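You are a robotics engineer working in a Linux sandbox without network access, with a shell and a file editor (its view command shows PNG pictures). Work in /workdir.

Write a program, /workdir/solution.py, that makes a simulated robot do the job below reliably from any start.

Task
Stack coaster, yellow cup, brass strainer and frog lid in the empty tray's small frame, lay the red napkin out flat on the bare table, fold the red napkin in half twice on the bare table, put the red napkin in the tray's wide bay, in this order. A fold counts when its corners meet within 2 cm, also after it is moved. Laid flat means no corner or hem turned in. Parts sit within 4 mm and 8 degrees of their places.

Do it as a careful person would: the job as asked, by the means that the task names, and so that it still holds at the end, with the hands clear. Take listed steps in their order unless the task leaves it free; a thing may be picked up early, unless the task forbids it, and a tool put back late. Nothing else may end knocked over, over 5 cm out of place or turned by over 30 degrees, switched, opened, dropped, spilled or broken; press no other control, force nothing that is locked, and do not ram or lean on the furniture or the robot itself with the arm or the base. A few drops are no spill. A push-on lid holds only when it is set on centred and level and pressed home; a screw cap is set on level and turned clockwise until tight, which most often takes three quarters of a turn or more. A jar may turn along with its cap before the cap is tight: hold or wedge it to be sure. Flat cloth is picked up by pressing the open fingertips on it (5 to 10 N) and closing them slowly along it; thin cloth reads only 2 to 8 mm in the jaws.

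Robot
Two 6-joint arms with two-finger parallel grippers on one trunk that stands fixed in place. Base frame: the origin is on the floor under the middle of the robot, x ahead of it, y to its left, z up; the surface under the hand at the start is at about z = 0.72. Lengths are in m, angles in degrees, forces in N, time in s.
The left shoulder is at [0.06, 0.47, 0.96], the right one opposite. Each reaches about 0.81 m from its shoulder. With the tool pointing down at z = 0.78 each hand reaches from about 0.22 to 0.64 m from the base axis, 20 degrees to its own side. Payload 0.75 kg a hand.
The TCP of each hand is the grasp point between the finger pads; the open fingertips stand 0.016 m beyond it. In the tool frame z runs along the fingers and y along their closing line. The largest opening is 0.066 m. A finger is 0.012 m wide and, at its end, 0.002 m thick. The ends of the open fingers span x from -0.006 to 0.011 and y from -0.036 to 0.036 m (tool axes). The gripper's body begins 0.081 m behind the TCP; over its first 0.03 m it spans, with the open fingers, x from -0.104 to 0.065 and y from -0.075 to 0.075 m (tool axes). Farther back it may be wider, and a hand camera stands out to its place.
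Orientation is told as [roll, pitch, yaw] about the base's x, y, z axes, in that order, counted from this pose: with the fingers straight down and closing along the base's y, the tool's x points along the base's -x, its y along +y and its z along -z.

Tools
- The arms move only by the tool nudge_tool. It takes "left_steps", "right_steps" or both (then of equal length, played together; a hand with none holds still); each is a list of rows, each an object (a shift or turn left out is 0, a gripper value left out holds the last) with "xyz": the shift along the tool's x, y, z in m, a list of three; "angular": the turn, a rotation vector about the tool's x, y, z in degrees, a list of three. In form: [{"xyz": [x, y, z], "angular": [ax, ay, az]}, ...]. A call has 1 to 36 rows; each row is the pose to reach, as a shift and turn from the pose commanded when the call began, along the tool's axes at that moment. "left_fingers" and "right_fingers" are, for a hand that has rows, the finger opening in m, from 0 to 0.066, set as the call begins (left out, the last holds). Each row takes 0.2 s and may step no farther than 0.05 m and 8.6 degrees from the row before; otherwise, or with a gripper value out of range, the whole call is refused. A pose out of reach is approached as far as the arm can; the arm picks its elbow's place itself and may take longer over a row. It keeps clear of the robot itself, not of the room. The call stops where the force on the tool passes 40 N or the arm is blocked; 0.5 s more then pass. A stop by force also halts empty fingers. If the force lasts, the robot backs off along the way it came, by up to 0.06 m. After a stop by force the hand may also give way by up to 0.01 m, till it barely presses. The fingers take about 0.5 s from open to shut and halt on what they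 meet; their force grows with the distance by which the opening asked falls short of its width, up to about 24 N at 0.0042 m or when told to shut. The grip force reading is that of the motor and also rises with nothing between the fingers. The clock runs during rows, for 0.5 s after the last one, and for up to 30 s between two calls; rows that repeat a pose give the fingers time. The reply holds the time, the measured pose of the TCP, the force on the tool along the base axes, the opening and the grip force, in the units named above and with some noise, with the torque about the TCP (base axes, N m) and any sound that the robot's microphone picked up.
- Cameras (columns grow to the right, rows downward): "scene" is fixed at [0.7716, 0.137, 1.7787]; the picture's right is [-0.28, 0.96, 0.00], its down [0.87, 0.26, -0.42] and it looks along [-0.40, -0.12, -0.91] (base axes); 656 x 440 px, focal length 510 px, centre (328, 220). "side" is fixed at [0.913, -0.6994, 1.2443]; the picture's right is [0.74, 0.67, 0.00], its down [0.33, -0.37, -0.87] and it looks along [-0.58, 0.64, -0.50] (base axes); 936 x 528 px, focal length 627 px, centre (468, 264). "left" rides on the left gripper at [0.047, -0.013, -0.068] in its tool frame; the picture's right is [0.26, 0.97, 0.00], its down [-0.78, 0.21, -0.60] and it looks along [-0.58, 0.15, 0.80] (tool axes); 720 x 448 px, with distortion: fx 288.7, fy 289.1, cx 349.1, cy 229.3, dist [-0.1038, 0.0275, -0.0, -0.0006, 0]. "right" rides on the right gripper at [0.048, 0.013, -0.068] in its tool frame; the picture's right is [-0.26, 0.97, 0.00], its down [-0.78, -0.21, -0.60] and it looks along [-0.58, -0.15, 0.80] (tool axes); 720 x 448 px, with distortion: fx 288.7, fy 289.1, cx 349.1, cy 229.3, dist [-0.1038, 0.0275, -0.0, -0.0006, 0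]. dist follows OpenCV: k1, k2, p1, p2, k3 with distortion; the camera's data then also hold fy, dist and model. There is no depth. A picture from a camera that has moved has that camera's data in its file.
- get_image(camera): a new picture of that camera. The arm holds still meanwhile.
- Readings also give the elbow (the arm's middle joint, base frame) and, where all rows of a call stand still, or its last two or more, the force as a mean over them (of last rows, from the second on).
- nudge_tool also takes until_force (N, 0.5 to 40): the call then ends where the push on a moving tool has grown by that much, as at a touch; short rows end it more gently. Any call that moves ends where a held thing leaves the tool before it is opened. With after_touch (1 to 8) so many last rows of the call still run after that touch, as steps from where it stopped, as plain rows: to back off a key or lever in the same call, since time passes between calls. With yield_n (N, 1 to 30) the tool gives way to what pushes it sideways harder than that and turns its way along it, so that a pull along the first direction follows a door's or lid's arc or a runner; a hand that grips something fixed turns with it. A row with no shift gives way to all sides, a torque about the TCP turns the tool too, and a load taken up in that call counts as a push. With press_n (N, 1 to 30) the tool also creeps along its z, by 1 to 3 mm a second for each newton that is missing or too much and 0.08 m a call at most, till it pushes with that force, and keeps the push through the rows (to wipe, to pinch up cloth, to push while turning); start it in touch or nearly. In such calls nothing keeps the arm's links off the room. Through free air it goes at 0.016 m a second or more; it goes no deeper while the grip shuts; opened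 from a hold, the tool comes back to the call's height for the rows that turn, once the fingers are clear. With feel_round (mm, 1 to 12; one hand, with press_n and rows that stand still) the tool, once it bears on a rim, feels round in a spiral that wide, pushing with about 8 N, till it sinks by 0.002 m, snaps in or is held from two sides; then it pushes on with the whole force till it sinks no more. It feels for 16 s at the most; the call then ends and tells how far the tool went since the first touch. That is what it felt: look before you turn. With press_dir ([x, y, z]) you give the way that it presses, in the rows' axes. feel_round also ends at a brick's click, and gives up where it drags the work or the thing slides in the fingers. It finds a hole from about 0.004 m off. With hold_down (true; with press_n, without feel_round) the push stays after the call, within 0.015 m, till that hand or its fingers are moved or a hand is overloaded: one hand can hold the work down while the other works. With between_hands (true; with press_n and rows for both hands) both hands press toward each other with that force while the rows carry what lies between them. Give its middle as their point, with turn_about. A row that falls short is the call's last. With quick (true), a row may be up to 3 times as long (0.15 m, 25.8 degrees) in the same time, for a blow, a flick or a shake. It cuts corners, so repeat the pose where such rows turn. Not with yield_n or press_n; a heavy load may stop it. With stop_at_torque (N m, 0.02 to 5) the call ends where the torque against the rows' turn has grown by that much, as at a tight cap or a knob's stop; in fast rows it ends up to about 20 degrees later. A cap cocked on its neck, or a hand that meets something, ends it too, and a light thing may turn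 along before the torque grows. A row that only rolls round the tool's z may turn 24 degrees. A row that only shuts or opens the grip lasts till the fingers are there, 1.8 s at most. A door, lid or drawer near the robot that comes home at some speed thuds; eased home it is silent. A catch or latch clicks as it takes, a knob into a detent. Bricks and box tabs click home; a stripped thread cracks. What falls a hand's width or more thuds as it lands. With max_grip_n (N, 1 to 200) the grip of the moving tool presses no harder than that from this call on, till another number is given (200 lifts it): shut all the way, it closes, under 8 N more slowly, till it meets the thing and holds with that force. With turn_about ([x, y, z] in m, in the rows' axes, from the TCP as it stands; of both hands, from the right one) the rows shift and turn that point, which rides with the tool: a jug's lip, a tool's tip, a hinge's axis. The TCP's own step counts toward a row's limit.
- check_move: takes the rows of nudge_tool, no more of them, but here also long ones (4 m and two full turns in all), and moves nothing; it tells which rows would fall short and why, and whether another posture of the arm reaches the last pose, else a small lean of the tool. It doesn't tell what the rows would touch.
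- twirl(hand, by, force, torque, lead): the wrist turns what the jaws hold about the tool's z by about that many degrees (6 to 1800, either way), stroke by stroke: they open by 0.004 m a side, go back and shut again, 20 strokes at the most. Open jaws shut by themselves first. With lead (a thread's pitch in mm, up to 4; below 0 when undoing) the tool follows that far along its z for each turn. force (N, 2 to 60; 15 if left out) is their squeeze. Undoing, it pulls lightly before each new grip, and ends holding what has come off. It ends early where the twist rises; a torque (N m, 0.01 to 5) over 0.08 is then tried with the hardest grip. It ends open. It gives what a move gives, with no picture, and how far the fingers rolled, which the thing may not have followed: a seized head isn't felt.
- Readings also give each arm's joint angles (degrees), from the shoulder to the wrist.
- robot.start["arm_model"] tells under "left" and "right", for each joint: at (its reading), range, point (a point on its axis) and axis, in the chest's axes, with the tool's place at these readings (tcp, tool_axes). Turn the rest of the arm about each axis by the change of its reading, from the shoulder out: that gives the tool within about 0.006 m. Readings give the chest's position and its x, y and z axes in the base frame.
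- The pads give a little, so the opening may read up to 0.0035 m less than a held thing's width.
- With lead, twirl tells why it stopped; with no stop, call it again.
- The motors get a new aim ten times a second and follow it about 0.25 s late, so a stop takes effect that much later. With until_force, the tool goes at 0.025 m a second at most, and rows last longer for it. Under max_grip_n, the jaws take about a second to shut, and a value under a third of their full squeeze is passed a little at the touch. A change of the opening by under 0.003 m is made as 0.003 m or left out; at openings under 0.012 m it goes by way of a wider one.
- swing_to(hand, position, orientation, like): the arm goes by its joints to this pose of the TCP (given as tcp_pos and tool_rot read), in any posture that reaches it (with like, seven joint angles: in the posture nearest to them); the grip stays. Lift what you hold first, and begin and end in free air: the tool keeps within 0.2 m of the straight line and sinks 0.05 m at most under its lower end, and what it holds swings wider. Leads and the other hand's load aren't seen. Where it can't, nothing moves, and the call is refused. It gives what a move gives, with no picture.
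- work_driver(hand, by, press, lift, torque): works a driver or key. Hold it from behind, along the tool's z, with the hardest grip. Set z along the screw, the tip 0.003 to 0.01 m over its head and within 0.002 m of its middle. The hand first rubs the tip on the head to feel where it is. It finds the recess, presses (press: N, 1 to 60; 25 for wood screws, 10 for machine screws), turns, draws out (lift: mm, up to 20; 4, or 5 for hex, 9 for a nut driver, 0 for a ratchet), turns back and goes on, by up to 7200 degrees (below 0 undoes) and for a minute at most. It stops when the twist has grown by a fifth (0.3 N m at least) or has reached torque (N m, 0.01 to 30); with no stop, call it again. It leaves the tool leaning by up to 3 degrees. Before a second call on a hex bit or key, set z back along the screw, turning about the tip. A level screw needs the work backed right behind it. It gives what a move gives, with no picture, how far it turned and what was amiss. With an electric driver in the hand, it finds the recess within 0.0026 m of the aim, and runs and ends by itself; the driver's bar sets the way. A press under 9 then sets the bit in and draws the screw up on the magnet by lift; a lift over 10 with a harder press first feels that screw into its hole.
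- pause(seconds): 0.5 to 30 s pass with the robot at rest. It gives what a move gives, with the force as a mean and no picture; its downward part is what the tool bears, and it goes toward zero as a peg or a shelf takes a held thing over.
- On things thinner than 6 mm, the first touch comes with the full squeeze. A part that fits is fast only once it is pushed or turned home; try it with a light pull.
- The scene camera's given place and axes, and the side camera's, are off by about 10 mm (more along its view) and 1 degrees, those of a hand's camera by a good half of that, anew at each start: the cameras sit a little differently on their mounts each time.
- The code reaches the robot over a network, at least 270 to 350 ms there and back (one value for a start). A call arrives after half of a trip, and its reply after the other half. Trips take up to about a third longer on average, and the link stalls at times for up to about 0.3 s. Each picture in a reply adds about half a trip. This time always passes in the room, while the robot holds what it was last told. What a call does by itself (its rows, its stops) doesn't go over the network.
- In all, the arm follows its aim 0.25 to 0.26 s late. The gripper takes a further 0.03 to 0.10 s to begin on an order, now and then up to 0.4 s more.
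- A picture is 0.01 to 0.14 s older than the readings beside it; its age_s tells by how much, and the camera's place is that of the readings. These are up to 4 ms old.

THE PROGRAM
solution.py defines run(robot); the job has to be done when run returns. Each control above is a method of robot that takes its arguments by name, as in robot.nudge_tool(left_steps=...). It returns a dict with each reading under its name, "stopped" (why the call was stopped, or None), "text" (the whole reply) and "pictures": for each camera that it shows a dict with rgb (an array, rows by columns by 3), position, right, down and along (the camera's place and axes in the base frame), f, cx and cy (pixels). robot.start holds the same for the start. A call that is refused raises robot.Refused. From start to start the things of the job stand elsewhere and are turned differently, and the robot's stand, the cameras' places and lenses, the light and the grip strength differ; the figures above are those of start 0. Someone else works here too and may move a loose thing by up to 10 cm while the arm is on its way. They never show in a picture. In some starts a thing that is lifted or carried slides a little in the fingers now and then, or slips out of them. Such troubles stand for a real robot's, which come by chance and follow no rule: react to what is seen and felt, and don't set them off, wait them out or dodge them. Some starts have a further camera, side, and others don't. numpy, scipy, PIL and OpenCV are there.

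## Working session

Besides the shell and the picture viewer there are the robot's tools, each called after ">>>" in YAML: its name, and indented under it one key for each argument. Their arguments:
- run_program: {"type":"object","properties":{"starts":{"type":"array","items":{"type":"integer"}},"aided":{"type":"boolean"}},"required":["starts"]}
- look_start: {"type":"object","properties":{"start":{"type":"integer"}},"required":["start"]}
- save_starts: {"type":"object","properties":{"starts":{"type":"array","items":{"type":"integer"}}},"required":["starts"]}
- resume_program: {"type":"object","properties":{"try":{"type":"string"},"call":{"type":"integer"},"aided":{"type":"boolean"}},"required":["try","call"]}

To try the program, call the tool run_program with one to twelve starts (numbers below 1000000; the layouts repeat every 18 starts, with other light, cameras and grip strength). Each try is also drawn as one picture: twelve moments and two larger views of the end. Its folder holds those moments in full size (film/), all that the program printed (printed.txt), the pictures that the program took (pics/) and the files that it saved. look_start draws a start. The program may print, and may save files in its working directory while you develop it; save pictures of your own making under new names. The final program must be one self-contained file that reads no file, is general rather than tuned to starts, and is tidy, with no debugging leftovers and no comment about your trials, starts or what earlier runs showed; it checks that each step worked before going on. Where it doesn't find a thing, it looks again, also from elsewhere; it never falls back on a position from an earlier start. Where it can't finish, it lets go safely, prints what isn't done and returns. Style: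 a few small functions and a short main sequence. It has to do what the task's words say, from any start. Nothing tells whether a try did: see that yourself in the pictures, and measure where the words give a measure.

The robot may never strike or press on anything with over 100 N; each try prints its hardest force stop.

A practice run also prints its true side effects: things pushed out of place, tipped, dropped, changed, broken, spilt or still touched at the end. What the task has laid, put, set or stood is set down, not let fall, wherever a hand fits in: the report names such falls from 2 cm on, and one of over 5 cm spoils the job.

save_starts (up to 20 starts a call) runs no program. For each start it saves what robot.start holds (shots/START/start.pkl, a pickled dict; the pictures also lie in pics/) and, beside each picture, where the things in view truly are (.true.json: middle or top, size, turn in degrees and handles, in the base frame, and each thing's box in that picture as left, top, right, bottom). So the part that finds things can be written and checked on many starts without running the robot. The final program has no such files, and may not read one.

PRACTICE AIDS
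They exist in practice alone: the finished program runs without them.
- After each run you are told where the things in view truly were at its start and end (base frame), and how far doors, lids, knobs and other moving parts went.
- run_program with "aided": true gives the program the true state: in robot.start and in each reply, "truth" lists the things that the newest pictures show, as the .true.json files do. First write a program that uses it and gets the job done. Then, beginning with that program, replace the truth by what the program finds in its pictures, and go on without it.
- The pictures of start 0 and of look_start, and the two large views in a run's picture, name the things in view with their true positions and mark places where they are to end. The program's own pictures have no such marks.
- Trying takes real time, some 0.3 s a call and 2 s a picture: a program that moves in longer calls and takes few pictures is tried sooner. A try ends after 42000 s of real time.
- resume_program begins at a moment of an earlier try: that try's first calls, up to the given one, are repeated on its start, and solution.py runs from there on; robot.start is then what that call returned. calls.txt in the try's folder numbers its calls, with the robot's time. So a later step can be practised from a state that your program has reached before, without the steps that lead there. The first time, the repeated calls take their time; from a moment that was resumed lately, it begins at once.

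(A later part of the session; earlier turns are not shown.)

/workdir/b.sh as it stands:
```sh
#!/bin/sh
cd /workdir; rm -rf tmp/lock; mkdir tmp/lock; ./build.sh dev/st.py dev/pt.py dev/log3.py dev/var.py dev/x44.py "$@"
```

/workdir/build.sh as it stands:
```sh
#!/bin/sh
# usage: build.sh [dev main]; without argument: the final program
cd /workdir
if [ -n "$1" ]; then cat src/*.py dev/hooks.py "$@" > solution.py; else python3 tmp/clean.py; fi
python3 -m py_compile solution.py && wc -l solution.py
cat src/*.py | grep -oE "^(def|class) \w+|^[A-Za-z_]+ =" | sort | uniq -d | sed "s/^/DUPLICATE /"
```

```bash
cd /workdir; cat dev/var.py; cat src/h_fold.py; ls runs | tail -3
```

```text
VAR=[dict(skew=12,lay=4),dict(skew=22,w=.035,lay=4)]


# ---------------------------------------------------------------- the first fold
# The hands pinch both ends of the napkin's middle line and lift it by them. Then they draw it toward the robot
# and down, so that the two hanging halves come to lie on each other.
P = {}

RIDGE = (0.001, 20, 6, 3)    # how readily hands yield that hold this line
HEMS = {"left": [0, 3], "right": [1, 2]}    # the near and the far corner of each side
# Stations of the draw: distance from its end, height, and tilt of the hands.
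DRAW = [(.215, .15, 10), (.21, .128, 10), (.16, .105, 12), (.11, .083, 17), (.055, .055, 25), (0, .02, 35)]


def radial(arm, point, line):
    """The heading along a line that points away from the arm's shoulder."""
    outward = heading(point - arm.shoulder)
    return outward + wrap(line - outward, 180)


def hem_middle(rig, arm, whole):
    """The point that is to be pinched on the hand's hem, from pictures of its ends; None if they do not show."""
    middle, (near, far), rims, ends = whole.corners().mean(0), whole.corners()[HEMS[arm.side]], [whole.rim], []
    along = unit(far - near)
    out = np.cross(along, UP) * np.sign(np.cross(along, UP) @ (near - middle))
    for corner, way in ((near, -along), (far, along)):
        rig.travel({arm: aimed(at_height(corner, 0), radial(arm, middle, heading(out)), 0, .09)}, over=.07, grip=.06)
        outline = Outline(rig.look(arm), .6 * corner + .4 * middle, .14)
        rims.append(outline.rim[outline.real])
        ends.append(outline.farthest(corner, way + .3 * out))
        if ends[-1] is None:
            return None
    quarter = max(norm(ends[1] - ends[0]), .26) / 4
    point = ends[1] - along * (quarter + .0705) if arm is rig.left else ends[0] + along * (quarter + .066)
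    rim = np.vstack(rims) - point
    rim = rim[(np.abs(rim @ along) < .03) & (np.abs(rim @ out) < .035)]
    return at_height(point + out * (np.median(rim @ out) - .014), .002) if len(rim) >= 30 else None


def line_grips(rig, points):
    """How both hands stand on two points: in reach, clear of each other and leaning inward a little."""
    leans, line = np.arange(-50, 51, 5), heading(points[0] - points[1])
    picks = np.indices((len(leans), len(leans))).reshape(2, -1)
    poses = {arm: np.array([tilted(edge_pose(point, radial(arm, points.mean(0), line), lean), line - 90, .8) for lean in leans])[pick]
             for arm, point, pick in zip(rig.arms, points, picks)}
    strain = rig.room.strain(poses, dict.fromkeys(poses, .041), rig.arms).max(1)
    best = np.argmin(((np.abs(leans) - 15) ** 2 + 30 * (leans < 0) + 500 * (np.abs(leans) < 15))[picks].sum(0) / 1e6 + strain)
    DBG('grips', leans[picks[:, best]], strain[best], points)
    return {arm: shifted(poses[arm][best], -point) for arm, point in zip(rig.arms, points)}


def land(rig, arm, goal):
    """Presses the open fingertips on the cloth, again and again until they are centred on the goal."""
    aim, inward = goal, unit((arm.shoulder - goal[:3, 3]) * [1, 1, 0])
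    for attempt in range(3):
        for height in (.05, .03)[not attempt:]:
            rig.move(lifted({arm: aim}, height))
        rig.move({arm: aim}, speed=0.04, free=False)
        bear_down(rig, arm, inward * .0056)
        miss = (arm.tip - goal[:3, 3]) * [1, 1, 0]
        DBG('land', arm, goal)
        if abs(miss @ goal[:3, 1]) < .002 and norm(miss) < .0045:
            break
        aim = shifted(aim, -.55 * miss)


def pinch_hem(rig, arm, whole, grip):
    """Pinches a ridge up in the middle of a hem, anew if it gets too little. Returns that point, or None."""
    for width in (P.get('w', .034) + .0015 * (arm is rig.left), .037, .04, .037):
        point = hem_middle(rig, arm, whole)
        if point is None:
            return None
        goal = shifted(grip, point)
        rig.travel({arm: shifted(goal, UP * .04)}, over=.06, give=RIDGE, grip=width, max_grip_n=200)
        DBG('before', {arm: goal}, width)
        land(rig, arm, goal)
        DBG('stage', {arm: goal}, width)
        for share in (.75, .5):
            bear_down(rig, arm, goal[:3, 1] * ((goal[:3, 3] - arm.tip) @ goal[:3, 1]) * .8, share * width)
            DBG('stage', {arm: goal}, width)
        ease_off(rig, arm)
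        rig.stay([arm], grip=0)
        DBG('ridge', {arm: goal})
        if arm.width > .00135:
            break
    return point if has_cloth(arm) else None


def pinch_middle(rig):
    """Pinches both ends of the napkin's middle line, and pulls it taut.

    Returns the poses of the hands as if they held it so on the table, or None.
    """
    whole, points = overview(rig), {}
    middles = whole.corners()[list(HEMS.values())].mean(1)
    grips = line_grips(rig, middles + unit(whole.middle - middles) * .01)
    for arm in (rig.right, rig.left):
        points[arm] = pinch_hem(rig, arm, whole, level([0, 0, 0], P.get('skew', 15)) @ grips[arm])
        if points[arm] is None:
            return None
    line = points[rig.left] - points[rig.right]
    pull = unit(line) * np.clip(.26 - norm(line), .01, .03) / 2
    held = {arm: shifted(grips[arm], points[arm] + pull * side) for arm, side in zip(rig.arms, (1, -1))}
    rig.steer(lifted(now(rig.arms), .015), lifted(held, .03), give=RIDGE, speed=0.06)
    DBG('trial')
    if has_cloth(*rig.arms):
        return held
    rig.steer(lifted(held, .002), give=RIDGE, speed=0.05, free=False)
    return None


def carried(held, place, yaw, tilt):
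    """The hands that hold a line, moved so that it lies at a place across a heading, and tilted toward that."""
    left, right = (pose[:3, 3] for pose in held.values())
    motion = level(place, yaw) @ np.linalg.inv(level(at_height((left + right) / 2, 0), heading(left - right) - 90))
    return {arm: tilted(motion @ pose, yaw, tilt) for arm, pose in held.items()}


def draw_stations(held, end):
    return [carried(held, end + [ahead, 0, height], 0, tilt) for ahead, height, tilt in DRAW]


def draw_ends(rig):
    """Points where the draw can end, each with a cost: best with a gap to the dish, and in reach of the left hand."""
    x = max(rig.room.edge + .016, .305)
    low, high = lane(rig.room, x, SIDE / 2 + .012)
    ends = [at_height([x + ahead, aside], 0)
            for aside in np.linspace(max(low, -.1), max(min(high, .12), low), 13) for ahead in (0, .012, .025)]
    return [(abs(end[1] - max(.045, low + .07)) + abs(end[0] - .33) + 4 * max(norm((end - rig.left.shoulder)[:2]) - .55, 0), end)
            for end in ends]


def easiest_end(rig, held):
    """The end of the draw for which the hands have to turn aside least."""
    def cost(option):
        stations = fill(draw_stations(held, option[1]), 0.04, 12)
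        eased, strain = rig.ease(stations, RIDGE)
        twist = max(norm(gap(planned[arm], poses[arm])[1][::2]) for planned, poses in zip(stations, eased) for arm in held)
        return option[0] + 15 * strain + .2 * twist

    return min(draw_ends(rig), key=cost)[1]


def draw_down(rig, held):
    """Lifts the pinched line, draws the napkin down toward the robot and lets go."""
    line = rig.left.tip - rig.right.tip
    (ahead, height, tilt), yaw, end = DRAW[0], wrap(heading(line) - 90), easiest_end(rig, held)
    first, last = at_height(rig.right.tip + line / 2, height), end + [ahead, 0, height]
    rig.steer(lifted(held, height - .005), give=RIDGE, speed=0.08)
    rig.steer(*[carried(held, first + (last - first) * share ** 2, yaw * (1 - share), tilt * share)
                for share in (.25, .5, .75, 1)], give=RIDGE, speed=0.1)
    DBG('hang')
    rig.steer(*draw_stations(held, end)[1:], give=RIDGE, speed=0.06)
    DBG('down', end)
    rig.stay(rig.arms, grip=.025)
    rig.steer({arm: shifted(arm.pose, [-.012, 0, .03]) for arm in rig.arms}, speed=0.05)
    rig.steer(lifted(now(rig.arms), .05), give=FREE)


def fold_once(rig):
    """Folds the flat napkin in half. True if it then lies as a strip."""
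    for attempt in range(3):
        if held := pinch_middle(rig):
            draw_down(rig, held)
            return overview(rig).fills(.283, .143, .035)
        let_go(rig, rig.arms, .036)
    return False
249_start407
249_start408
249_start412
```

```bash
cd /workdir; ./b.sh; python3 -c "import ast;ast.parse(open('solution.py').read())"; wc -l solution.py
```

```text
2294 solution.py
2294 solution.py
```

>>> run_program:
  starts: [409,410,411,413,414,415,416,417,418,419,420,421]
  aided: true

```text
start 409: the program crashed; ended at 0 s after 0 calls; force stops 0; side effects: none; picture: runs/250_start409/film.png
truly, at the start (base frame, m): wooden coaster middle [0.427, 0.164, 0.728], turned 154.0 degrees; yellow guest cup middle [0.625, 0.213, 0.745], turned 80.0 degrees; brass strainer middle [0.518, 0.205, 0.736], turned 169.0 degrees; frog lid middle [0.614, 0.353, 0.737], turned -107.0 degrees; red napkin middle [0.493, -0.187, 0.738], its own corners [[0.414, -0.117, 0.749], [0.416, -0.255, 0.748], [0.574, -0.259, 0.725], [0.563, -0.109, 0.73]], 31% lying open; bare table top [0.493, 0.14, 0.72], turned -90.0 degrees; tray's wide bay top [0.385, 0.464, 0.726], turned -90.0 degrees; guest tray middle [0.385, 0.42, 0.728], turned -90.0 degrees; spare wooden slat middle [0.692, 0.485, 0.886], turned -90.0 degrees; bamboo dish middle [0.496, -0.188, 0.731], turned -87.0 degrees; white tea cup middle [0.702, 0.558, 0.872], turned 145.0 degrees; purple-banded tea cup middle [0.665, 0.635, 0.876], turned 171.0 degrees; two-frog rock figurine middle [0.781, 0.522, 0.823], turned -90.0 degrees; white-rimmed tasting cup middle [0.795, 0.253, 0.754], turned -160.0 degrees
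truly, at the end (base frame, m): wooden coaster middle [0.427, 0.164, 0.728], turned 154.0 degrees; yellow guest cup middle [0.625, 0.213, 0.745], turned 80.0 degrees; brass strainer middle [0.518, 0.205, 0.736], turned 169.0 degrees; frog lid middle [0.614, 0.353, 0.737], turned -107.0 degrees; red napkin middle [0.493, -0.187, 0.738], its own corners [[0.414, -0.117, 0.749], [0.416, -0.255, 0.748], [0.574, -0.259, 0.725], [0.563, -0.109, 0.73]], 31% lying open; bare table top [0.493, 0.14, 0.72], turned -90.0 degrees; tray's wide bay top [0.385, 0.464, 0.726], turned -90.0 degrees; guest tray middle [0.385, 0.42, 0.728], turned -90.0 degrees; spare wooden slat middle [0.692, 0.485, 0.886], turned -90.0 degrees; bamboo dish middle [0.496, -0.188, 0.731], turned -87.0 degrees; white tea cup middle [0.702, 0.558, 0.872], turned 145.0 degrees; purple-banded tea cup middle [0.665, 0.635, 0.876], turned 171.0 degrees; two-frog rock figurine middle [0.781, 0.522, 0.823], turned -90.0 degrees; white-rimmed tasting cup middle [0.795, 0.253, 0.754], turned -160.0 degrees
Traceback (most recent call last):
  File "solution.py", line 2277, in run
    P.update(popq() if robot.start['t']>1 else variant(robot)); log('RES P',P)
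                                               ^^^^^^^
NameError: name 'variant' is not defined

start 410: the program crashed; ended at 0 s after 0 calls; force stops 0; side effects: none; picture: runs/250_start410/film.png
truly, at the start (base frame, m): wooden coaster middle [0.545, 0.385, 0.728], turned -138.0 degrees; yellow guest cup middle [0.568, 0.152, 0.745], turned 175.0 degrees; brass strainer middle [0.452, 0.167, 0.736], turned -127.0 degrees; frog lid middle [0.362, 0.115, 0.737], turned -78.0 degrees; red napkin middle [0.384, -0.202, 0.738], its own corners [[0.315, -0.122, 0.749], [0.299, -0.259, 0.748], [0.456, -0.283, 0.725], [0.464, -0.133, 0.73]], 31% lying open; bare table top [0.493, 0.14, 0.72], turned -90.0 degrees; tray's wide bay top [0.385, 0.464, 0.726], turned -90.0 degrees; bamboo dish middle [0.387, -0.203, 0.731], turned -94.0 degrees; guest tray middle [0.385, 0.42, 0.728], turned -90.0 degrees; spare wooden slat middle [0.692, 0.485, 0.886], turned -90.0 degrees; white tea cup middle [0.702, 0.558, 0.872], turned 145.0 degrees
truly, at the end (base frame, m): wooden coaster middle [0.545, 0.385, 0.728], turned -138.0 degrees; yellow guest cup middle [0.568, 0.152, 0.745], turned 175.0 degrees; brass strainer middle [0.452, 0.167, 0.736], turned -127.0 degrees; frog lid middle [0.362, 0.115, 0.737], turned -78.0 degrees; red napkin middle [0.384, -0.202, 0.738], its own corners [[0.315, -0.122, 0.749], [0.299, -0.259, 0.748], [0.456, -0.283, 0.725], [0.464, -0.133, 0.73]], 31% lying open; bare table top [0.493, 0.14, 0.72], turned -90.0 degrees; tray's wide bay top [0.385, 0.464, 0.726], turned -90.0 degrees; bamboo dish middle [0.387, -0.203, 0.731], turned -94.0 degrees; guest tray middle [0.385, 0.42, 0.728], turned -90.0 degrees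; spare wooden slat middle [0.692, 0.485, 0.886], turned -90.0 degrees; white tea cup middle [0.702, 0.558, 0.872], turned 145.0 degrees
Traceback (most recent call last):
  File "solution.py", line 2277, in run
    P.update(popq() if robot.start['t']>1 else variant(robot)); log('RES P',P)
                                               ^^^^^^^
NameError: name 'variant' is not defined

start 411: the program crashed; ended at 0 s after 0 calls; force stops 0; side effects: none; picture: runs/250_start411/film.png
truly, at the start (base frame, m): wooden coaster middle [0.642, 0.343, 0.728], turned 5.0 degrees; yellow guest cup middle [0.613, 0.081, 0.745], turned -7.0 degrees; brass strainer middle [0.471, 0.174, 0.736], turned 147.0 degrees; frog lid middle [0.515, 0.046, 0.737], turned 133.0 degrees; red napkin middle [0.484, -0.222, 0.738], its own corners [[0.421, -0.137, 0.749], [0.394, -0.272, 0.748], [0.549, -0.308, 0.725], [0.568, -0.159, 0.73]], 31% lying open; bare table top [0.543, 0.09, 0.72], turned -90.0 degrees; tray's wide bay top [0.435, 0.414, 0.726], turned -90.0 degrees; bamboo dish middle [0.486, -0.223, 0.731], turned -99.0 degrees; guest tray middle [0.435, 0.37, 0.728], turned -90.0 degrees
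truly, at the end (base frame, m): wooden coaster middle [0.642, 0.343, 0.728], turned 5.0 degrees; yellow guest cup middle [0.613, 0.081, 0.745], turned -7.0 degrees; brass strainer middle [0.471, 0.174, 0.736], turned 147.0 degrees; frog lid middle [0.515, 0.046, 0.737], turned 133.0 degrees; red napkin middle [0.484, -0.222, 0.738], its own corners [[0.421, -0.137, 0.749], [0.394, -0.272, 0.748], [0.549, -0.308, 0.725], [0.568, -0.159, 0.73]], 31% lying open; bare table top [0.543, 0.09, 0.72], turned -90.0 degrees; tray's wide bay top [0.435, 0.414, 0.726], turned -90.0 degrees; bamboo dish middle [0.486, -0.223, 0.731], turned -99.0 degrees; guest tray middle [0.435, 0.37, 0.728], turned -90.0 degrees
Traceback (most recent call last):
  File "solution.py", line 2277, in run
    P.update(popq() if robot.start['t']>1 else variant(robot)); log('RES P',P)
                                               ^^^^^^^
NameError: name 'variant' is not defined

start 413: the program crashed; ended at 0 s after 0 calls; force stops 0; side effects: none; picture: runs/250_start413/film.png
truly, at the start (base frame, m): wooden coaster middle [0.534, 0.303, 0.728], turned 107.0 degrees; yellow guest cup middle [0.534, 0.176, 0.745], turned 163.0 degrees; brass strainer middle [0.458, 0.067, 0.736], turned 55.0 degrees; frog lid middle [0.287, 0.162, 0.737], turned -83.0 degrees; red napkin middle [0.323, -0.311, 0.738], its own corners [[0.264, -0.223, 0.749], [0.231, -0.357, 0.748], [0.383, -0.4, 0.725], [0.41, -0.252, 0.73]], 31% lying open; bare table top [0.443, 0.09, 0.72], turned -90.0 degrees; tray's wide bay top [0.335, 0.414, 0.726], turned -90.0 degrees; spare wooden slat middle [0.642, 0.435, 0.886], turned -90.0 degrees; guest tray middle [0.335, 0.37, 0.728], turned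 -90.0 degrees; white tea cup middle [0.652, 0.508, 0.872], turned 145.0 degrees; bamboo dish middle [0.325, -0.312, 0.731], turned -102.0 degrees; white-rimmed tasting cup middle [0.745, 0.203, 0.754], turned -160.0 degrees; purple-banded tea cup middle [0.615, 0.585, 0.876], turned 171.0 degrees; two-frog rock figurine middle [0.731, 0.473, 0.823], turned -90.0 degrees; wide white-rimmed tea cup middle [0.71, 0.532, 0.838], turned -176.0 degrees; frog tomato figurine middle [0.725, 0.546, 0.873], turned -143.0 degrees
truly, at the end (base frame, m): wooden coaster middle [0.534, 0.303, 0.728], turned 107.0 degrees; yellow guest cup middle [0.534, 0.176, 0.745], turned 163.0 degrees; brass strainer middle [0.458, 0.067, 0.736], turned 55.0 degrees; frog lid middle [0.287, 0.162, 0.737], turned -83.0 degrees; red napkin middle [0.323, -0.311, 0.738], its own corners [[0.264, -0.223, 0.749], [0.231, -0.357, 0.748], [0.383, -0.4, 0.725], [0.41, -0.252, 0.73]], 31% lying open; bare table top [0.443, 0.09, 0.72], turned -90.0 degrees; tray's wide bay top [0.335, 0.414, 0.726], turned -90.0 degrees; spare wooden slat middle [0.642, 0.435, 0.886], turned -90.0 degrees; guest tray middle [0.335, 0.37, 0.728], turned -90.0 degrees; white tea cup middle [0.652, 0.508, 0.872], turned 145.0 degrees; bamboo dish middle [0.325, -0.312, 0.731], turned -102.0 degrees; white-rimmed tasting cup middle [0.745, 0.203, 0.754], turned -160.0 degrees; purple-banded tea cup middle [0.615, 0.585, 0.876], turned 171.0 degrees; two-frog rock figurine middle [0.731, 0.473, 0.823], turned -90.0 degrees; wide white-rimmed tea cup middle [0.71, 0.532, 0.838], turned -176.0 degrees; frog tomato figurine middle [0.725, 0.546, 0.873], turned -143.0 degrees
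Traceback (most recent call last):
  File "solution.py", line 2277, in run
    P.update(popq() if robot.start['t']>1 else variant(robot)); log('RES P',P)
                                               ^^^^^^^
NameError: name 'variant' is not defined

start 414: the program crashed; ended at 0 s after 0 calls; force stops 0; side effects: none; picture: runs/250_start414/film.png
truly, at the start (base frame, m): wooden coaster middle [0.597, 0.286, 0.728], turned 164.0 degrees; yellow guest cup middle [0.587, 0.156, 0.745], turned 103.0 degrees; brass strainer middle [0.428, 0.124, 0.736], turned 94.0 degrees; frog lid middle [0.366, 0.035, 0.737], turned -45.0 degrees; red napkin middle [0.399, -0.296, 0.738], its own corners [[0.318, -0.228, 0.749], [0.323, -0.365, 0.748], [0.481, -0.365, 0.725], [0.466, -0.215, 0.73]], 31% lying open; bare table top [0.493, 0.04, 0.72], turned -90.0 degrees; tray's wide bay top [0.385, 0.364, 0.726], turned -90.0 degrees; bamboo dish middle [0.401, -0.297, 0.731], turned -86.0 degrees; guest tray middle [0.385, 0.32, 0.728], turned -90.0 degrees; spare wooden slat middle [0.692, 0.385, 0.886], turned -90.0 degrees; box lid middle [0.62, -0.53, 0.806], turned -85.0 degrees; white-rimmed tasting cup middle [0.795, 0.153, 0.754], turned -160.0 degrees
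truly, at the end (base frame, m): wooden coaster middle [0.597, 0.286, 0.728], turned 164.0 degrees; yellow guest cup middle [0.587, 0.156, 0.745], turned 103.0 degrees; brass strainer middle [0.428, 0.124, 0.736], turned 94.0 degrees; frog lid middle [0.366, 0.035, 0.737], turned -45.0 degrees; red napkin middle [0.399, -0.296, 0.738], its own corners [[0.318, -0.228, 0.749], [0.323, -0.365, 0.748], [0.481, -0.365, 0.725], [0.466, -0.215, 0.73]], 31% lying open; bare table top [0.493, 0.04, 0.72], turned -90.0 degrees; tray's wide bay top [0.385, 0.364, 0.726], turned -90.0 degrees; bamboo dish middle [0.401, -0.297, 0.731], turned -86.0 degrees; guest tray middle [0.385, 0.32, 0.728], turned -90.0 degrees; spare wooden slat middle [0.692, 0.385, 0.886], turned -90.0 degrees; box lid middle [0.62, -0.53, 0.806], turned -85.0 degrees; white-rimmed tasting cup middle [0.795, 0.153, 0.754], turned -160.0 degrees
Traceback (most recent call last):
  File "solution.py", line 2277, in run
    P.update(popq() if robot.start['t']>1 else variant(robot)); log('RES P',P)
                                               ^^^^^^^
NameError: name 'variant' is not defined

start 415: the program crashed; ended at 0 s after 0 calls; force stops 0; side effects: none; picture: runs/250_start415/film.png
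truly, at the start (base frame, m): wooden coaster middle [0.575, 0.3, 0.728], turned -81.0 degrees; yellow guest cup middle [0.564, 0.192, 0.745], turned -87.0 degrees; brass strainer middle [0.48, 0.098, 0.736], turned -136.0 degrees; frog lid middle [0.374, 0.106, 0.737], turned -177.0 degrees; red napkin middle [0.407, -0.265, 0.738], its own corners [[0.317, -0.209, 0.749], [0.343, -0.345, 0.748], [0.499, -0.321, 0.725], [0.462, -0.175, 0.73]], 31% lying open; bare table top [0.493, 0.04, 0.72], turned -90.0 degrees; tray's wide bay top [0.385, 0.364, 0.726], turned -90.0 degrees; guest tray middle [0.385, 0.32, 0.728], turned -90.0 degrees; bamboo dish middle [0.41, -0.265, 0.731], turned -77.0 degrees; spare wooden slat middle [0.692, 0.385, 0.886], turned -90.0 degrees; white tea cup middle [0.702, 0.458, 0.872], turned 145.0 degrees; purple-banded tea cup middle [0.665, 0.535, 0.876], turned 171.0 degrees; two-frog rock figurine middle [0.781, 0.422, 0.823], turned -90.0 degrees; frog tomato figurine middle [0.775, 0.496, 0.873], turned -143.0 degrees; rose-glazed tea cup middle [0.73, 0.536, 0.837], turned -135.0 degrees; white-rimmed tasting cup middle [0.795, 0.153, 0.754], turned -160.0 degrees
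truly, at the end (base frame, m): wooden coaster middle [0.575, 0.3, 0.728], turned -81.0 degrees; yellow guest cup middle [0.564, 0.192, 0.745], turned -87.0 degrees; brass strainer middle [0.48, 0.098, 0.736], turned -136.0 degrees; frog lid middle [0.374, 0.106, 0.737], turned -177.0 degrees; red napkin middle [0.407, -0.265, 0.738], its own corners [[0.317, -0.209, 0.749], [0.343, -0.345, 0.748], [0.499, -0.321, 0.725], [0.462, -0.175, 0.73]], 31% lying open; bare table top [0.493, 0.04, 0.72], turned -90.0 degrees; tray's wide bay top [0.385, 0.364, 0.726], turned -90.0 degrees; guest tray middle [0.385, 0.32, 0.728], turned -90.0 degrees; bamboo dish middle [0.41, -0.265, 0.731], turned -77.0 degrees; spare wooden slat middle [0.692, 0.385, 0.886], turned -90.0 degrees; white tea cup middle [0.702, 0.458, 0.872], turned 145.0 degrees; purple-banded tea cup middle [0.665, 0.535, 0.876], turned 171.0 degrees; two-frog rock figurine middle [0.781, 0.422, 0.823], turned -90.0 degrees; frog tomato figurine middle [0.775, 0.496, 0.873], turned -143.0 degrees; rose-glazed tea cup middle [0.73, 0.536, 0.837], turned -135.0 degrees; white-rimmed tasting cup middle [0.795, 0.153, 0.754], turned -160.0 degrees
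Traceback (most recent call last):
  File "solution.py", line 2277, in run
    P.update(popq() if robot.start['t']>1 else variant(robot)); log('RES P',P)
                                               ^^^^^^^
NameError: name 'variant' is not defined

start 416: the program crashed; ended at 0 s after 0 calls; force stops 0; side effects: none; picture: runs/250_start416/film.png
truly, at the start (base frame, m): wooden coaster middle [0.743, 0.305, 0.728], turned 52.0 degrees; yellow guest cup middle [0.667, 0.168, 0.745], turned 3.0 degrees; brass strainer middle [0.491, 0.064, 0.736], turned -88.0 degrees; frog lid middle [0.484, 0.175, 0.737], turned -159.0 degrees; red napkin middle [0.527, -0.272, 0.738], its own corners [[0.443, -0.208, 0.749], [0.455, -0.345, 0.748], [0.613, -0.337, 0.725], [0.591, -0.188, 0.73]], 31% lying open; bare table top [0.593, 0.09, 0.72], turned -90.0 degrees; tray's wide bay top [0.485, 0.414, 0.726], turned -90.0 degrees; bamboo dish middle [0.53, -0.273, 0.731], turned -83.0 degrees
truly, at the end (base frame, m): wooden coaster middle [0.743, 0.305, 0.728], turned 52.0 degrees; yellow guest cup middle [0.667, 0.168, 0.745], turned 3.0 degrees; brass strainer middle [0.491, 0.064, 0.736], turned -88.0 degrees; frog lid middle [0.484, 0.175, 0.737], turned -159.0 degrees; red napkin middle [0.527, -0.272, 0.738], its own corners [[0.443, -0.208, 0.749], [0.455, -0.345, 0.748], [0.613, -0.337, 0.725], [0.591, -0.188, 0.73]], 31% lying open; bare table top [0.593, 0.09, 0.72], turned -90.0 degrees; tray's wide bay top [0.485, 0.414, 0.726], turned -90.0 degrees; bamboo dish middle [0.53, -0.273, 0.731], turned -83.0 degrees
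Traceback (most recent call last):
  File "solution.py", line 2277, in run
    P.update(popq() if robot.start['t']>1 else variant(robot)); log('RES P',P)
                                               ^^^^^^^
NameError: name 'variant' is not defined

start 417: the program crashed; ended at 0 s after 0 calls; force stops 0; side effects: none; picture: runs/250_start417/film.png
truly, at the start (base frame, m): wooden coaster middle [0.629, 0.334, 0.728], turned -34.0 degrees; yellow guest cup middle [0.627, 0.224, 0.745], turned -83.0 degrees; brass strainer middle [0.566, 0.04, 0.736], turned 46.0 degrees; frog lid middle [0.452, 0.105, 0.737], turned -124.0 degrees; red napkin middle [0.468, -0.21, 0.738], its own corners [[0.384, -0.147, 0.749], [0.396, -0.284, 0.748], [0.555, -0.275, 0.725], [0.531, -0.126, 0.73]], 31% lying open; bare table top [0.543, 0.09, 0.72], turned -90.0 degrees; tray's wide bay top [0.435, 0.414, 0.726], turned -90.0 degrees; bamboo dish middle [0.471, -0.211, 0.731], turned -82.0 degrees; purple-banded tea cup middle [0.715, 0.585, 0.876], turned 171.0 degrees; guest tray middle [0.435, 0.37, 0.728], turned -90.0 degrees
truly, at the end (base frame, m): wooden coaster middle [0.629, 0.334, 0.728], turned -34.0 degrees; yellow guest cup middle [0.627, 0.224, 0.745], turned -83.0 degrees; brass strainer middle [0.566, 0.04, 0.736], turned 46.0 degrees; frog lid middle [0.452, 0.105, 0.737], turned -124.0 degrees; red napkin middle [0.468, -0.21, 0.738], its own corners [[0.384, -0.147, 0.749], [0.396, -0.284, 0.748], [0.555, -0.275, 0.725], [0.531, -0.126, 0.73]], 31% lying open; bare table top [0.543, 0.09, 0.72], turned -90.0 degrees; tray's wide bay top [0.435, 0.414, 0.726], turned -90.0 degrees; bamboo dish middle [0.471, -0.211,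 0.731], turned -82.0 degrees; purple-banded tea cup middle [0.715, 0.585, 0.876], turned 171.0 degrees; guest tray middle [0.435, 0.37, 0.728], turned -90.0 degrees
Traceback (most recent call last):
  File "solution.py", line 2277, in run
    P.update(popq() if robot.start['t']>1 else variant(robot)); log('RES P',P)
                                               ^^^^^^^
NameError: name 'variant' is not defined

start 418: the program crashed; ended at 0 s after 0 calls; force stops 0; side effects: none; picture: runs/250_start418/film.png
truly, at the start (base frame, m): wooden coaster middle [0.579, 0.25, 0.728], turned 118.0 degrees; yellow guest cup middle [0.596, 0.135, 0.745], turned -98.0 degrees; brass strainer middle [0.511, 0.093, 0.736], turned 33.0 degrees; frog lid middle [0.367, -0.012, 0.737], turned 26.0 degrees; red napkin middle [0.424, -0.329, 0.738], its own corners [[0.364, -0.242, 0.749], [0.333, -0.376, 0.748], [0.486, -0.417, 0.725], [0.511, -0.268, 0.73]], 31% lying open; bare table top [0.493, 0.04, 0.72], turned -90.0 degrees; tray's wide bay top [0.385, 0.364, 0.726], turned -90.0 degrees; bamboo dish middle [0.427, -0.33, 0.731], turned -101.0 degrees; purple-banded tea cup middle [0.665, 0.535, 0.876], turned 171.0 degrees; wood-grain tea cup middle [0.711, 0.613, 0.87], turned 170.0 degrees; koi mug middle [0.752, 0.574, 0.896], turned 145.0 degrees
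truly, at the end (base frame, m): wooden coaster middle [0.579, 0.25, 0.728], turned 118.0 degrees; yellow guest cup middle [0.596, 0.135, 0.745], turned -98.0 degrees; brass strainer middle [0.511, 0.093, 0.736], turned 33.0 degrees; frog lid middle [0.367, -0.012, 0.737], turned 26.0 degrees; red napkin middle [0.424, -0.329, 0.738], its own corners [[0.364, -0.242, 0.749], [0.333, -0.376, 0.748], [0.486, -0.417, 0.725], [0.511, -0.268, 0.73]], 31% lying open; bare table top [0.493, 0.04, 0.72], turned -90.0 degrees; tray's wide bay top [0.385, 0.364, 0.726], turned -90.0 degrees; bamboo dish middle [0.427, -0.33, 0.731], turned -101.0 degrees; purple-banded tea cup middle [0.665, 0.535, 0.876], turned 171.0 degrees; wood-grain tea cup middle [0.711, 0.613, 0.87], turned 170.0 degrees; koi mug middle [0.752, 0.574, 0.896], turned 145.0 degrees
Traceback (most recent call last):
  File "solution.py", line 2277, in run
    P.update(popq() if robot.start['t']>1 else variant(robot)); log('RES P',P)
                                               ^^^^^^^
NameError: name 'variant' is not defined

start 419: the program crashed; ended at 0 s after 0 calls; force stops 0; side effects: none; picture: runs/250_start419/film.png
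truly, at the start (base frame, m): wooden coaster middle [0.535, 0.364, 0.728], turned 6.0 degrees; yellow guest cup middle [0.655, 0.22, 0.745], turned 102.0 degrees; brass strainer middle [0.438, 0.171, 0.736], turned 28.0 degrees; frog lid middle [0.332, 0.219, 0.737], turned -62.0 degrees; red napkin middle [0.416, -0.261, 0.738], its own corners [[0.35, -0.178, 0.749], [0.328, -0.314, 0.748], [0.483, -0.345, 0.725], [0.498, -0.195, 0.73]], 31% lying open; bare table top [0.493, 0.14, 0.72], turned -90.0 degrees; tray's wide bay top [0.385, 0.464, 0.726], turned -90.0 degrees; guest tray middle [0.385, 0.42, 0.728], turned -90.0 degrees; bamboo dish middle [0.419, -0.262, 0.731], turned -97.0 degrees; spare wooden slat middle [0.692, 0.485, 0.886], turned -90.0 degrees; white tea cup middle [0.702, 0.558, 0.872], turned 145.0 degrees; purple-banded tea cup middle [0.665, 0.635, 0.876], turned 171.0 degrees
truly, at the end (base frame, m): wooden coaster middle [0.535, 0.364, 0.728], turned 6.0 degrees; yellow guest cup middle [0.655, 0.22, 0.745], turned 102.0 degrees; brass strainer middle [0.438, 0.171, 0.736], turned 28.0 degrees; frog lid middle [0.332, 0.219, 0.737], turned -62.0 degrees; red napkin middle [0.416, -0.261, 0.738], its own corners [[0.35, -0.178, 0.749], [0.328, -0.314, 0.748], [0.483, -0.345, 0.725], [0.498, -0.195, 0.73]], 31% lying open; bare table top [0.493, 0.14, 0.72], turned -90.0 degrees; tray's wide bay top [0.385, 0.464, 0.726], turned -90.0 degrees; guest tray middle [0.385, 0.42, 0.728], turned -90.0 degrees; bamboo dish middle [0.419, -0.262, 0.731], turned -97.0 degrees; spare wooden slat middle [0.692, 0.485, 0.886], turned -90.0 degrees; white tea cup middle [0.702, 0.558, 0.872], turned 145.0 degrees; purple-banded tea cup middle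 [0.665, 0.635, 0.876], turned 171.0 degrees
Traceback (most recent call last):
  File "solution.py", line 2277, in run
    P.update(popq() if robot.start['t']>1 else variant(robot)); log('RES P',P)
                                               ^^^^^^^
NameError: name 'variant' is not defined

start 420: the program crashed; ended at 0 s after 0 calls; force stops 0; side effects: none; picture: runs/250_start420/film.png
truly, at the start (base frame, m): wooden coaster middle [0.521, 0.301, 0.728], turned -104.0 degrees; yellow guest cup middle [0.517, 0.064, 0.745], turned 151.0 degrees; brass strainer middle [0.365, 0.107, 0.736], turned -150.0 degrees; frog lid middle [0.296, 0.016, 0.737], turned 139.0 degrees; red napkin middle [0.418, -0.284, 0.738], its own corners [[0.331, -0.224, 0.749], [0.35, -0.361, 0.748], [0.507, -0.345, 0.725], [0.477, -0.197, 0.73]], 31% lying open; bare table top [0.443, 0.04, 0.72], turned -90.0 degrees; tray's wide bay top [0.335, 0.364, 0.726], turned -90.0 degrees; bamboo dish middle [0.421, -0.285, 0.731], turned -80.0 degrees; guest tray middle [0.335, 0.32, 0.728], turned -90.0 degrees; spare wooden slat middle [0.641, 0.385, 0.886], turned -90.0 degrees
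truly, at the end (base frame, m): wooden coaster middle [0.521, 0.301, 0.728], turned -104.0 degrees; yellow guest cup middle [0.517, 0.064, 0.745], turned 151.0 degrees; brass strainer middle [0.365, 0.107, 0.736], turned -150.0 degrees; frog lid middle [0.296, 0.016, 0.737], turned 139.0 degrees; red napkin middle [0.418, -0.284, 0.738], its own corners [[0.331, -0.224, 0.749], [0.35, -0.361, 0.748], [0.507, -0.345, 0.725], [0.477, -0.197, 0.73]], 31% lying open; bare table top [0.443, 0.04, 0.72], turned -90.0 degrees; tray's wide bay top [0.335, 0.364, 0.726], turned -90.0 degrees; bamboo dish middle [0.421, -0.285, 0.731], turned -80.0 degrees; guest tray middle [0.335, 0.32, 0.728], turned -90.0 degrees; spare wooden slat middle [0.641, 0.385, 0.886], turned -90.0 degrees
Traceback (most recent call last):
  File "solution.py", line 2277, in run
    P.update(popq() if robot.start['t']>1 else variant(robot)); log('RES P',P)
                                               ^^^^^^^
NameError: name 'variant' is not defined

start 421: the program crashed; ended at 0 s after 0 calls; force stops 0; side effects: none; picture: runs/250_start421/film.png
truly, at the start (base frame, m): wooden coaster middle [0.594, 0.277, 0.728], turned -64.0 degrees; yellow guest cup middle [0.617, 0.149, 0.745], turned 167.0 degrees; brass strainer middle [0.501, 0.061, 0.736], turned 85.0 degrees; frog lid middle [0.324, 0.02, 0.737], turned 76.0 degrees; red napkin middle [0.499, -0.266, 0.738], its own corners [[0.482, -0.162, 0.749], [0.396, -0.269, 0.748], [0.516, -0.373, 0.725], [0.603, -0.249, 0.73]], 31% lying open; bare table top [0.493, 0.04, 0.72], turned -90.0 degrees; tray's wide bay top [0.385, 0.364, 0.726], turned -90.0 degrees; bamboo dish middle [0.5, -0.269, 0.731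], turned -127.0 degrees; guest tray middle [0.385, 0.32, 0.728], turned -90.0 degrees; spare wooden slat middle [0.691, 0.385, 0.886], turned -90.0 degrees; white tea cup middle [0.702, 0.458, 0.872], turned 145.0 degrees
truly, at the end (base frame, m): wooden coaster middle [0.594, 0.277, 0.728], turned -64.0 degrees; yellow guest cup middle [0.617, 0.149, 0.745], turned 167.0 degrees; brass strainer middle [0.501, 0.061, 0.736], turned 85.0 degrees; frog lid middle [0.324, 0.02, 0.737], turned 76.0 degrees; red napkin middle [0.499, -0.266, 0.738], its own corners [[0.482, -0.162, 0.749], [0.396, -0.269, 0.748], [0.516, -0.373, 0.725], [0.603, -0.249, 0.73]], 31% lying open; bare table top [0.493, 0.04, 0.72], turned -90.0 degrees; tray's wide bay top [0.385, 0.364, 0.726], turned -90.0 degrees; bamboo dish middle [0.5, -0.269, 0.731], turned -127.0 degrees; guest tray middle [0.385, 0.32, 0.728], turned -90.0 degrees; spare wooden slat middle [0.691, 0.385, 0.886], turned -90.0 degrees; white tea cup middle [0.702, 0.458, 0.872], turned 145.0 degrees
Traceback (most recent call last):
  File "solution.py", line 2277, in run
    P.update(popq() if robot.start['t']>1 else variant(robot)); log('RES P',P)
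                                               ^^^^^^^
NameError: name 'variant' is not defined
```

```bash
cd /workdir; grep -n -B3 -A12 "^def variant" runs/249_start412/solution.py; cat b.sh; cat dev/var.py
```

```text
2255-    globals()[name]=g
2256-staged('lay_out',h_lay,'laid'); staged('fold_once',h_f1,'t1'); staged('fold_again',h_f2,'t2')
2257-VAR=[dict()]
2258:def variant(robot):
2259-    for k in range(999):
2260-        try: os.mkdir(f'/workdir/tmp/lock/{k}'); break
2261-        except FileExistsError: pass
2262-    return dict(lay=6,pics=0)|VAR[k%len(VAR)]
2263-def slk(rig):
2264-    goal=now(rig.arms); u=unit(rig.left.tip-rig.right.tip)
2265-    for k in range(20):
2266-        d=norm(rig.left.tip-rig.right.tip)
2267-        goal[rig.left]=shifted(goal[rig.left],goal[rig.right][:3,3]+u*(d-.005)-goal[rig.left][:3,3])
2268-        rig.move(goal); e=norm(rig.left.tip-rig.right.tip); log('RES slk',round(e*1000,1),round((e-d)*1000,1),mm(rig.right.tip-goal[rig.right][:3,3]))
2269-        if e<d-.003: break
2270-def rel(rig,wl=.026,wr=.012,order='both',way=.083,z=0,speed=.04):
#!/bin/sh
cd /workdir; rm -rf tmp/lock; mkdir tmp/lock; ./build.sh dev/st.py dev/pt.py dev/log3.py dev/var.py dev/x44.py "$@"
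VAR=[dict(skew=12,lay=4),dict(skew=22,w=.035,lay=4)]
```

```bash
cd /workdir; cat > dev/var.py <<'E'
VAR=[dict(skew=12,lay=4),dict(skew=22,w=.035,lay=4)]
def variant(robot):
    for k in range(999):
        try: os.mkdir(f'/workdir/tmp/lock/{k}'); break
        except FileExistsError: pass
    return dict(lay=6,pics=0)|VAR[k%len(VAR)]
E
./b.sh; python3 - <<'E'
import ast,builtins
src=open('/workdir/solution.py').read()
t=ast.parse(src)
defined=set(dir(builtins))
for n in ast.walk(t):
    if isinstance(n,(ast.FunctionDef,ast.ClassDef)): defined.add(n.name)
    elif isinstance(n,ast.Name) and isinstance(n.ctx,(ast.Store,ast.Del)): defined.add(n.id)
    elif isinstance(n,ast.arg): defined.add(n.arg)
    elif isinstance(n,(ast.Import,ast.ImportFrom)):
        for a in n.names: defined.add((a.asname or a.name).split('.')[0])
    elif isinstance(n,ast.ExceptHandler) and n.name: defined.add(n.name)
print({n.id for n in ast.walk(t) if isinstance(n,ast.Name) and n.id not in defined})
E
diff runs/249_start412/solution.py solution.py | head -150
```

```text
2299 solution.py
set()
1526c1526
< HEMS = ([0, 3], [1, 2])      # near and far corner of the left and the right hem
---
> HEMS = {"left": [0, 3], "right": [1, 2]}    # the near and the far corner of each side
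1537,1539c1537,1539
< def hem_middle(rig, arm, whole, hem):
<     """The point that is to be pinched on a hem, from the hand's pictures of its ends; None if they do not show."""
<     middle, (near, far), rims, ends = whole.corners().mean(0), whole.corners()[hem], [whole.rim], []
---
> def hem_middle(rig, arm, whole):
>     """The point that is to be pinched on the hand's hem, from pictures of its ends; None if they do not show."""
>     middle, (near, far), rims, ends = whole.corners().mean(0), whole.corners()[HEMS[arm.side]], [whole.rim], []
1565c1565
<     return [shifted(poses[arm][best], -point) for arm, point in zip(rig.arms, points)]
---
>     return {arm: shifted(poses[arm][best], -point) for arm, point in zip(rig.arms, points)}
1583c1583
< def pinch_hem(rig, arm, whole, hem, grip, widths):
---
> def pinch_hem(rig, arm, whole, grip):
1585,1586c1585,1586
<     for width in widths:
<         point = hem_middle(rig, arm, whole, hem)
---
>     for width in (P.get('w', .034) + .0015 * (arm is rig.left), .037, .04, .037):
>         point = hem_middle(rig, arm, whole)
1606c1606
<     """Pinches both ends of the napkin's middle line, and pulls it taut. The first pinch stretches the other hem smooth.
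---
>     """Pinches both ends of the napkin's middle line, and pulls it taut.
1610,1611c1610,1611
<     whole, points = overview(rig), []
<     middles = whole.corners()[list(HEMS)].mean(1)
---
>     whole, points = overview(rig), {}
>     middles = whole.corners()[list(HEMS.values())].mean(1)
1613,1615c1613,1615
<     for arm, hem, grip, width in zip(rig.arms, HEMS, grips, P.get('widths', (.035, .033))):
<         points.append(pinch_hem(rig, arm, whole, hem, grip, (width, .036, .039, .036)))
<         if points[-1] is None:
---
>     for arm in (rig.right, rig.left):
>         points[arm] = pinch_hem(rig, arm, whole, level([0, 0, 0], P.get('skew', 15)) @ grips[arm])
>         if points[arm] is None:
1617c1617
<     line = points[0] - points[1]
---
>     line = points[rig.left] - points[rig.right]
1619c1619
<     held = {arm: shifted(grip, point + pull * side) for arm, grip, point, side in zip(rig.arms, grips, points, (1, -1))}
---
>     held = {arm: shifted(grips[arm], points[arm] + pull * side) for arm, side in zip(rig.arms, (1, -1))}
1844c1844
<     far, lift, reach = End([x, min(max(clear + SIDE / 2 + .01, (x - .42) / 2), y)], 90, 1), SIDE / 2 - ear - P.get('lift', .013), SIDE / 2 - ear - P.get('reach', .011)
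---
>     far, lift, reach = End([x, min(max(clear + SIDE / 2 + .01, (x - .42) / 2), y)], 90, 1), SIDE / 2 - ear - P.get('lift', .012), SIDE / 2 - ear - P.get('reach', .01)
2191c2191
<         goals,w=a; ax=unit(list(goals.values())[0][:3,1]*[1,1,0]); HAS['ax']=ax=ax*np.sign(ax[0]+ax[1]); c=HAS['c0']=tc(); L,R_=rig.arms; HAS['tl']={x:[mtilt(x)] for x in rig.arms}
---
>         goals,w=a; ax=turn(-UP*np.radians(P.get('skew',15)))@unit(list(goals.values())[0][:3,1]*[1,1,0]); HAS['ax']=ax=ax*np.sign(ax[0]+ax[1]); c=HAS['c0']=tc(); L,R_=rig.arms; HAS['tl']={x:[mtilt(x)] for x in rig.arms}
2257c2257
< VAR=[dict()]
---
> VAR=[dict(skew=12,lay=4),dict(skew=22,w=.035,lay=4)]
```

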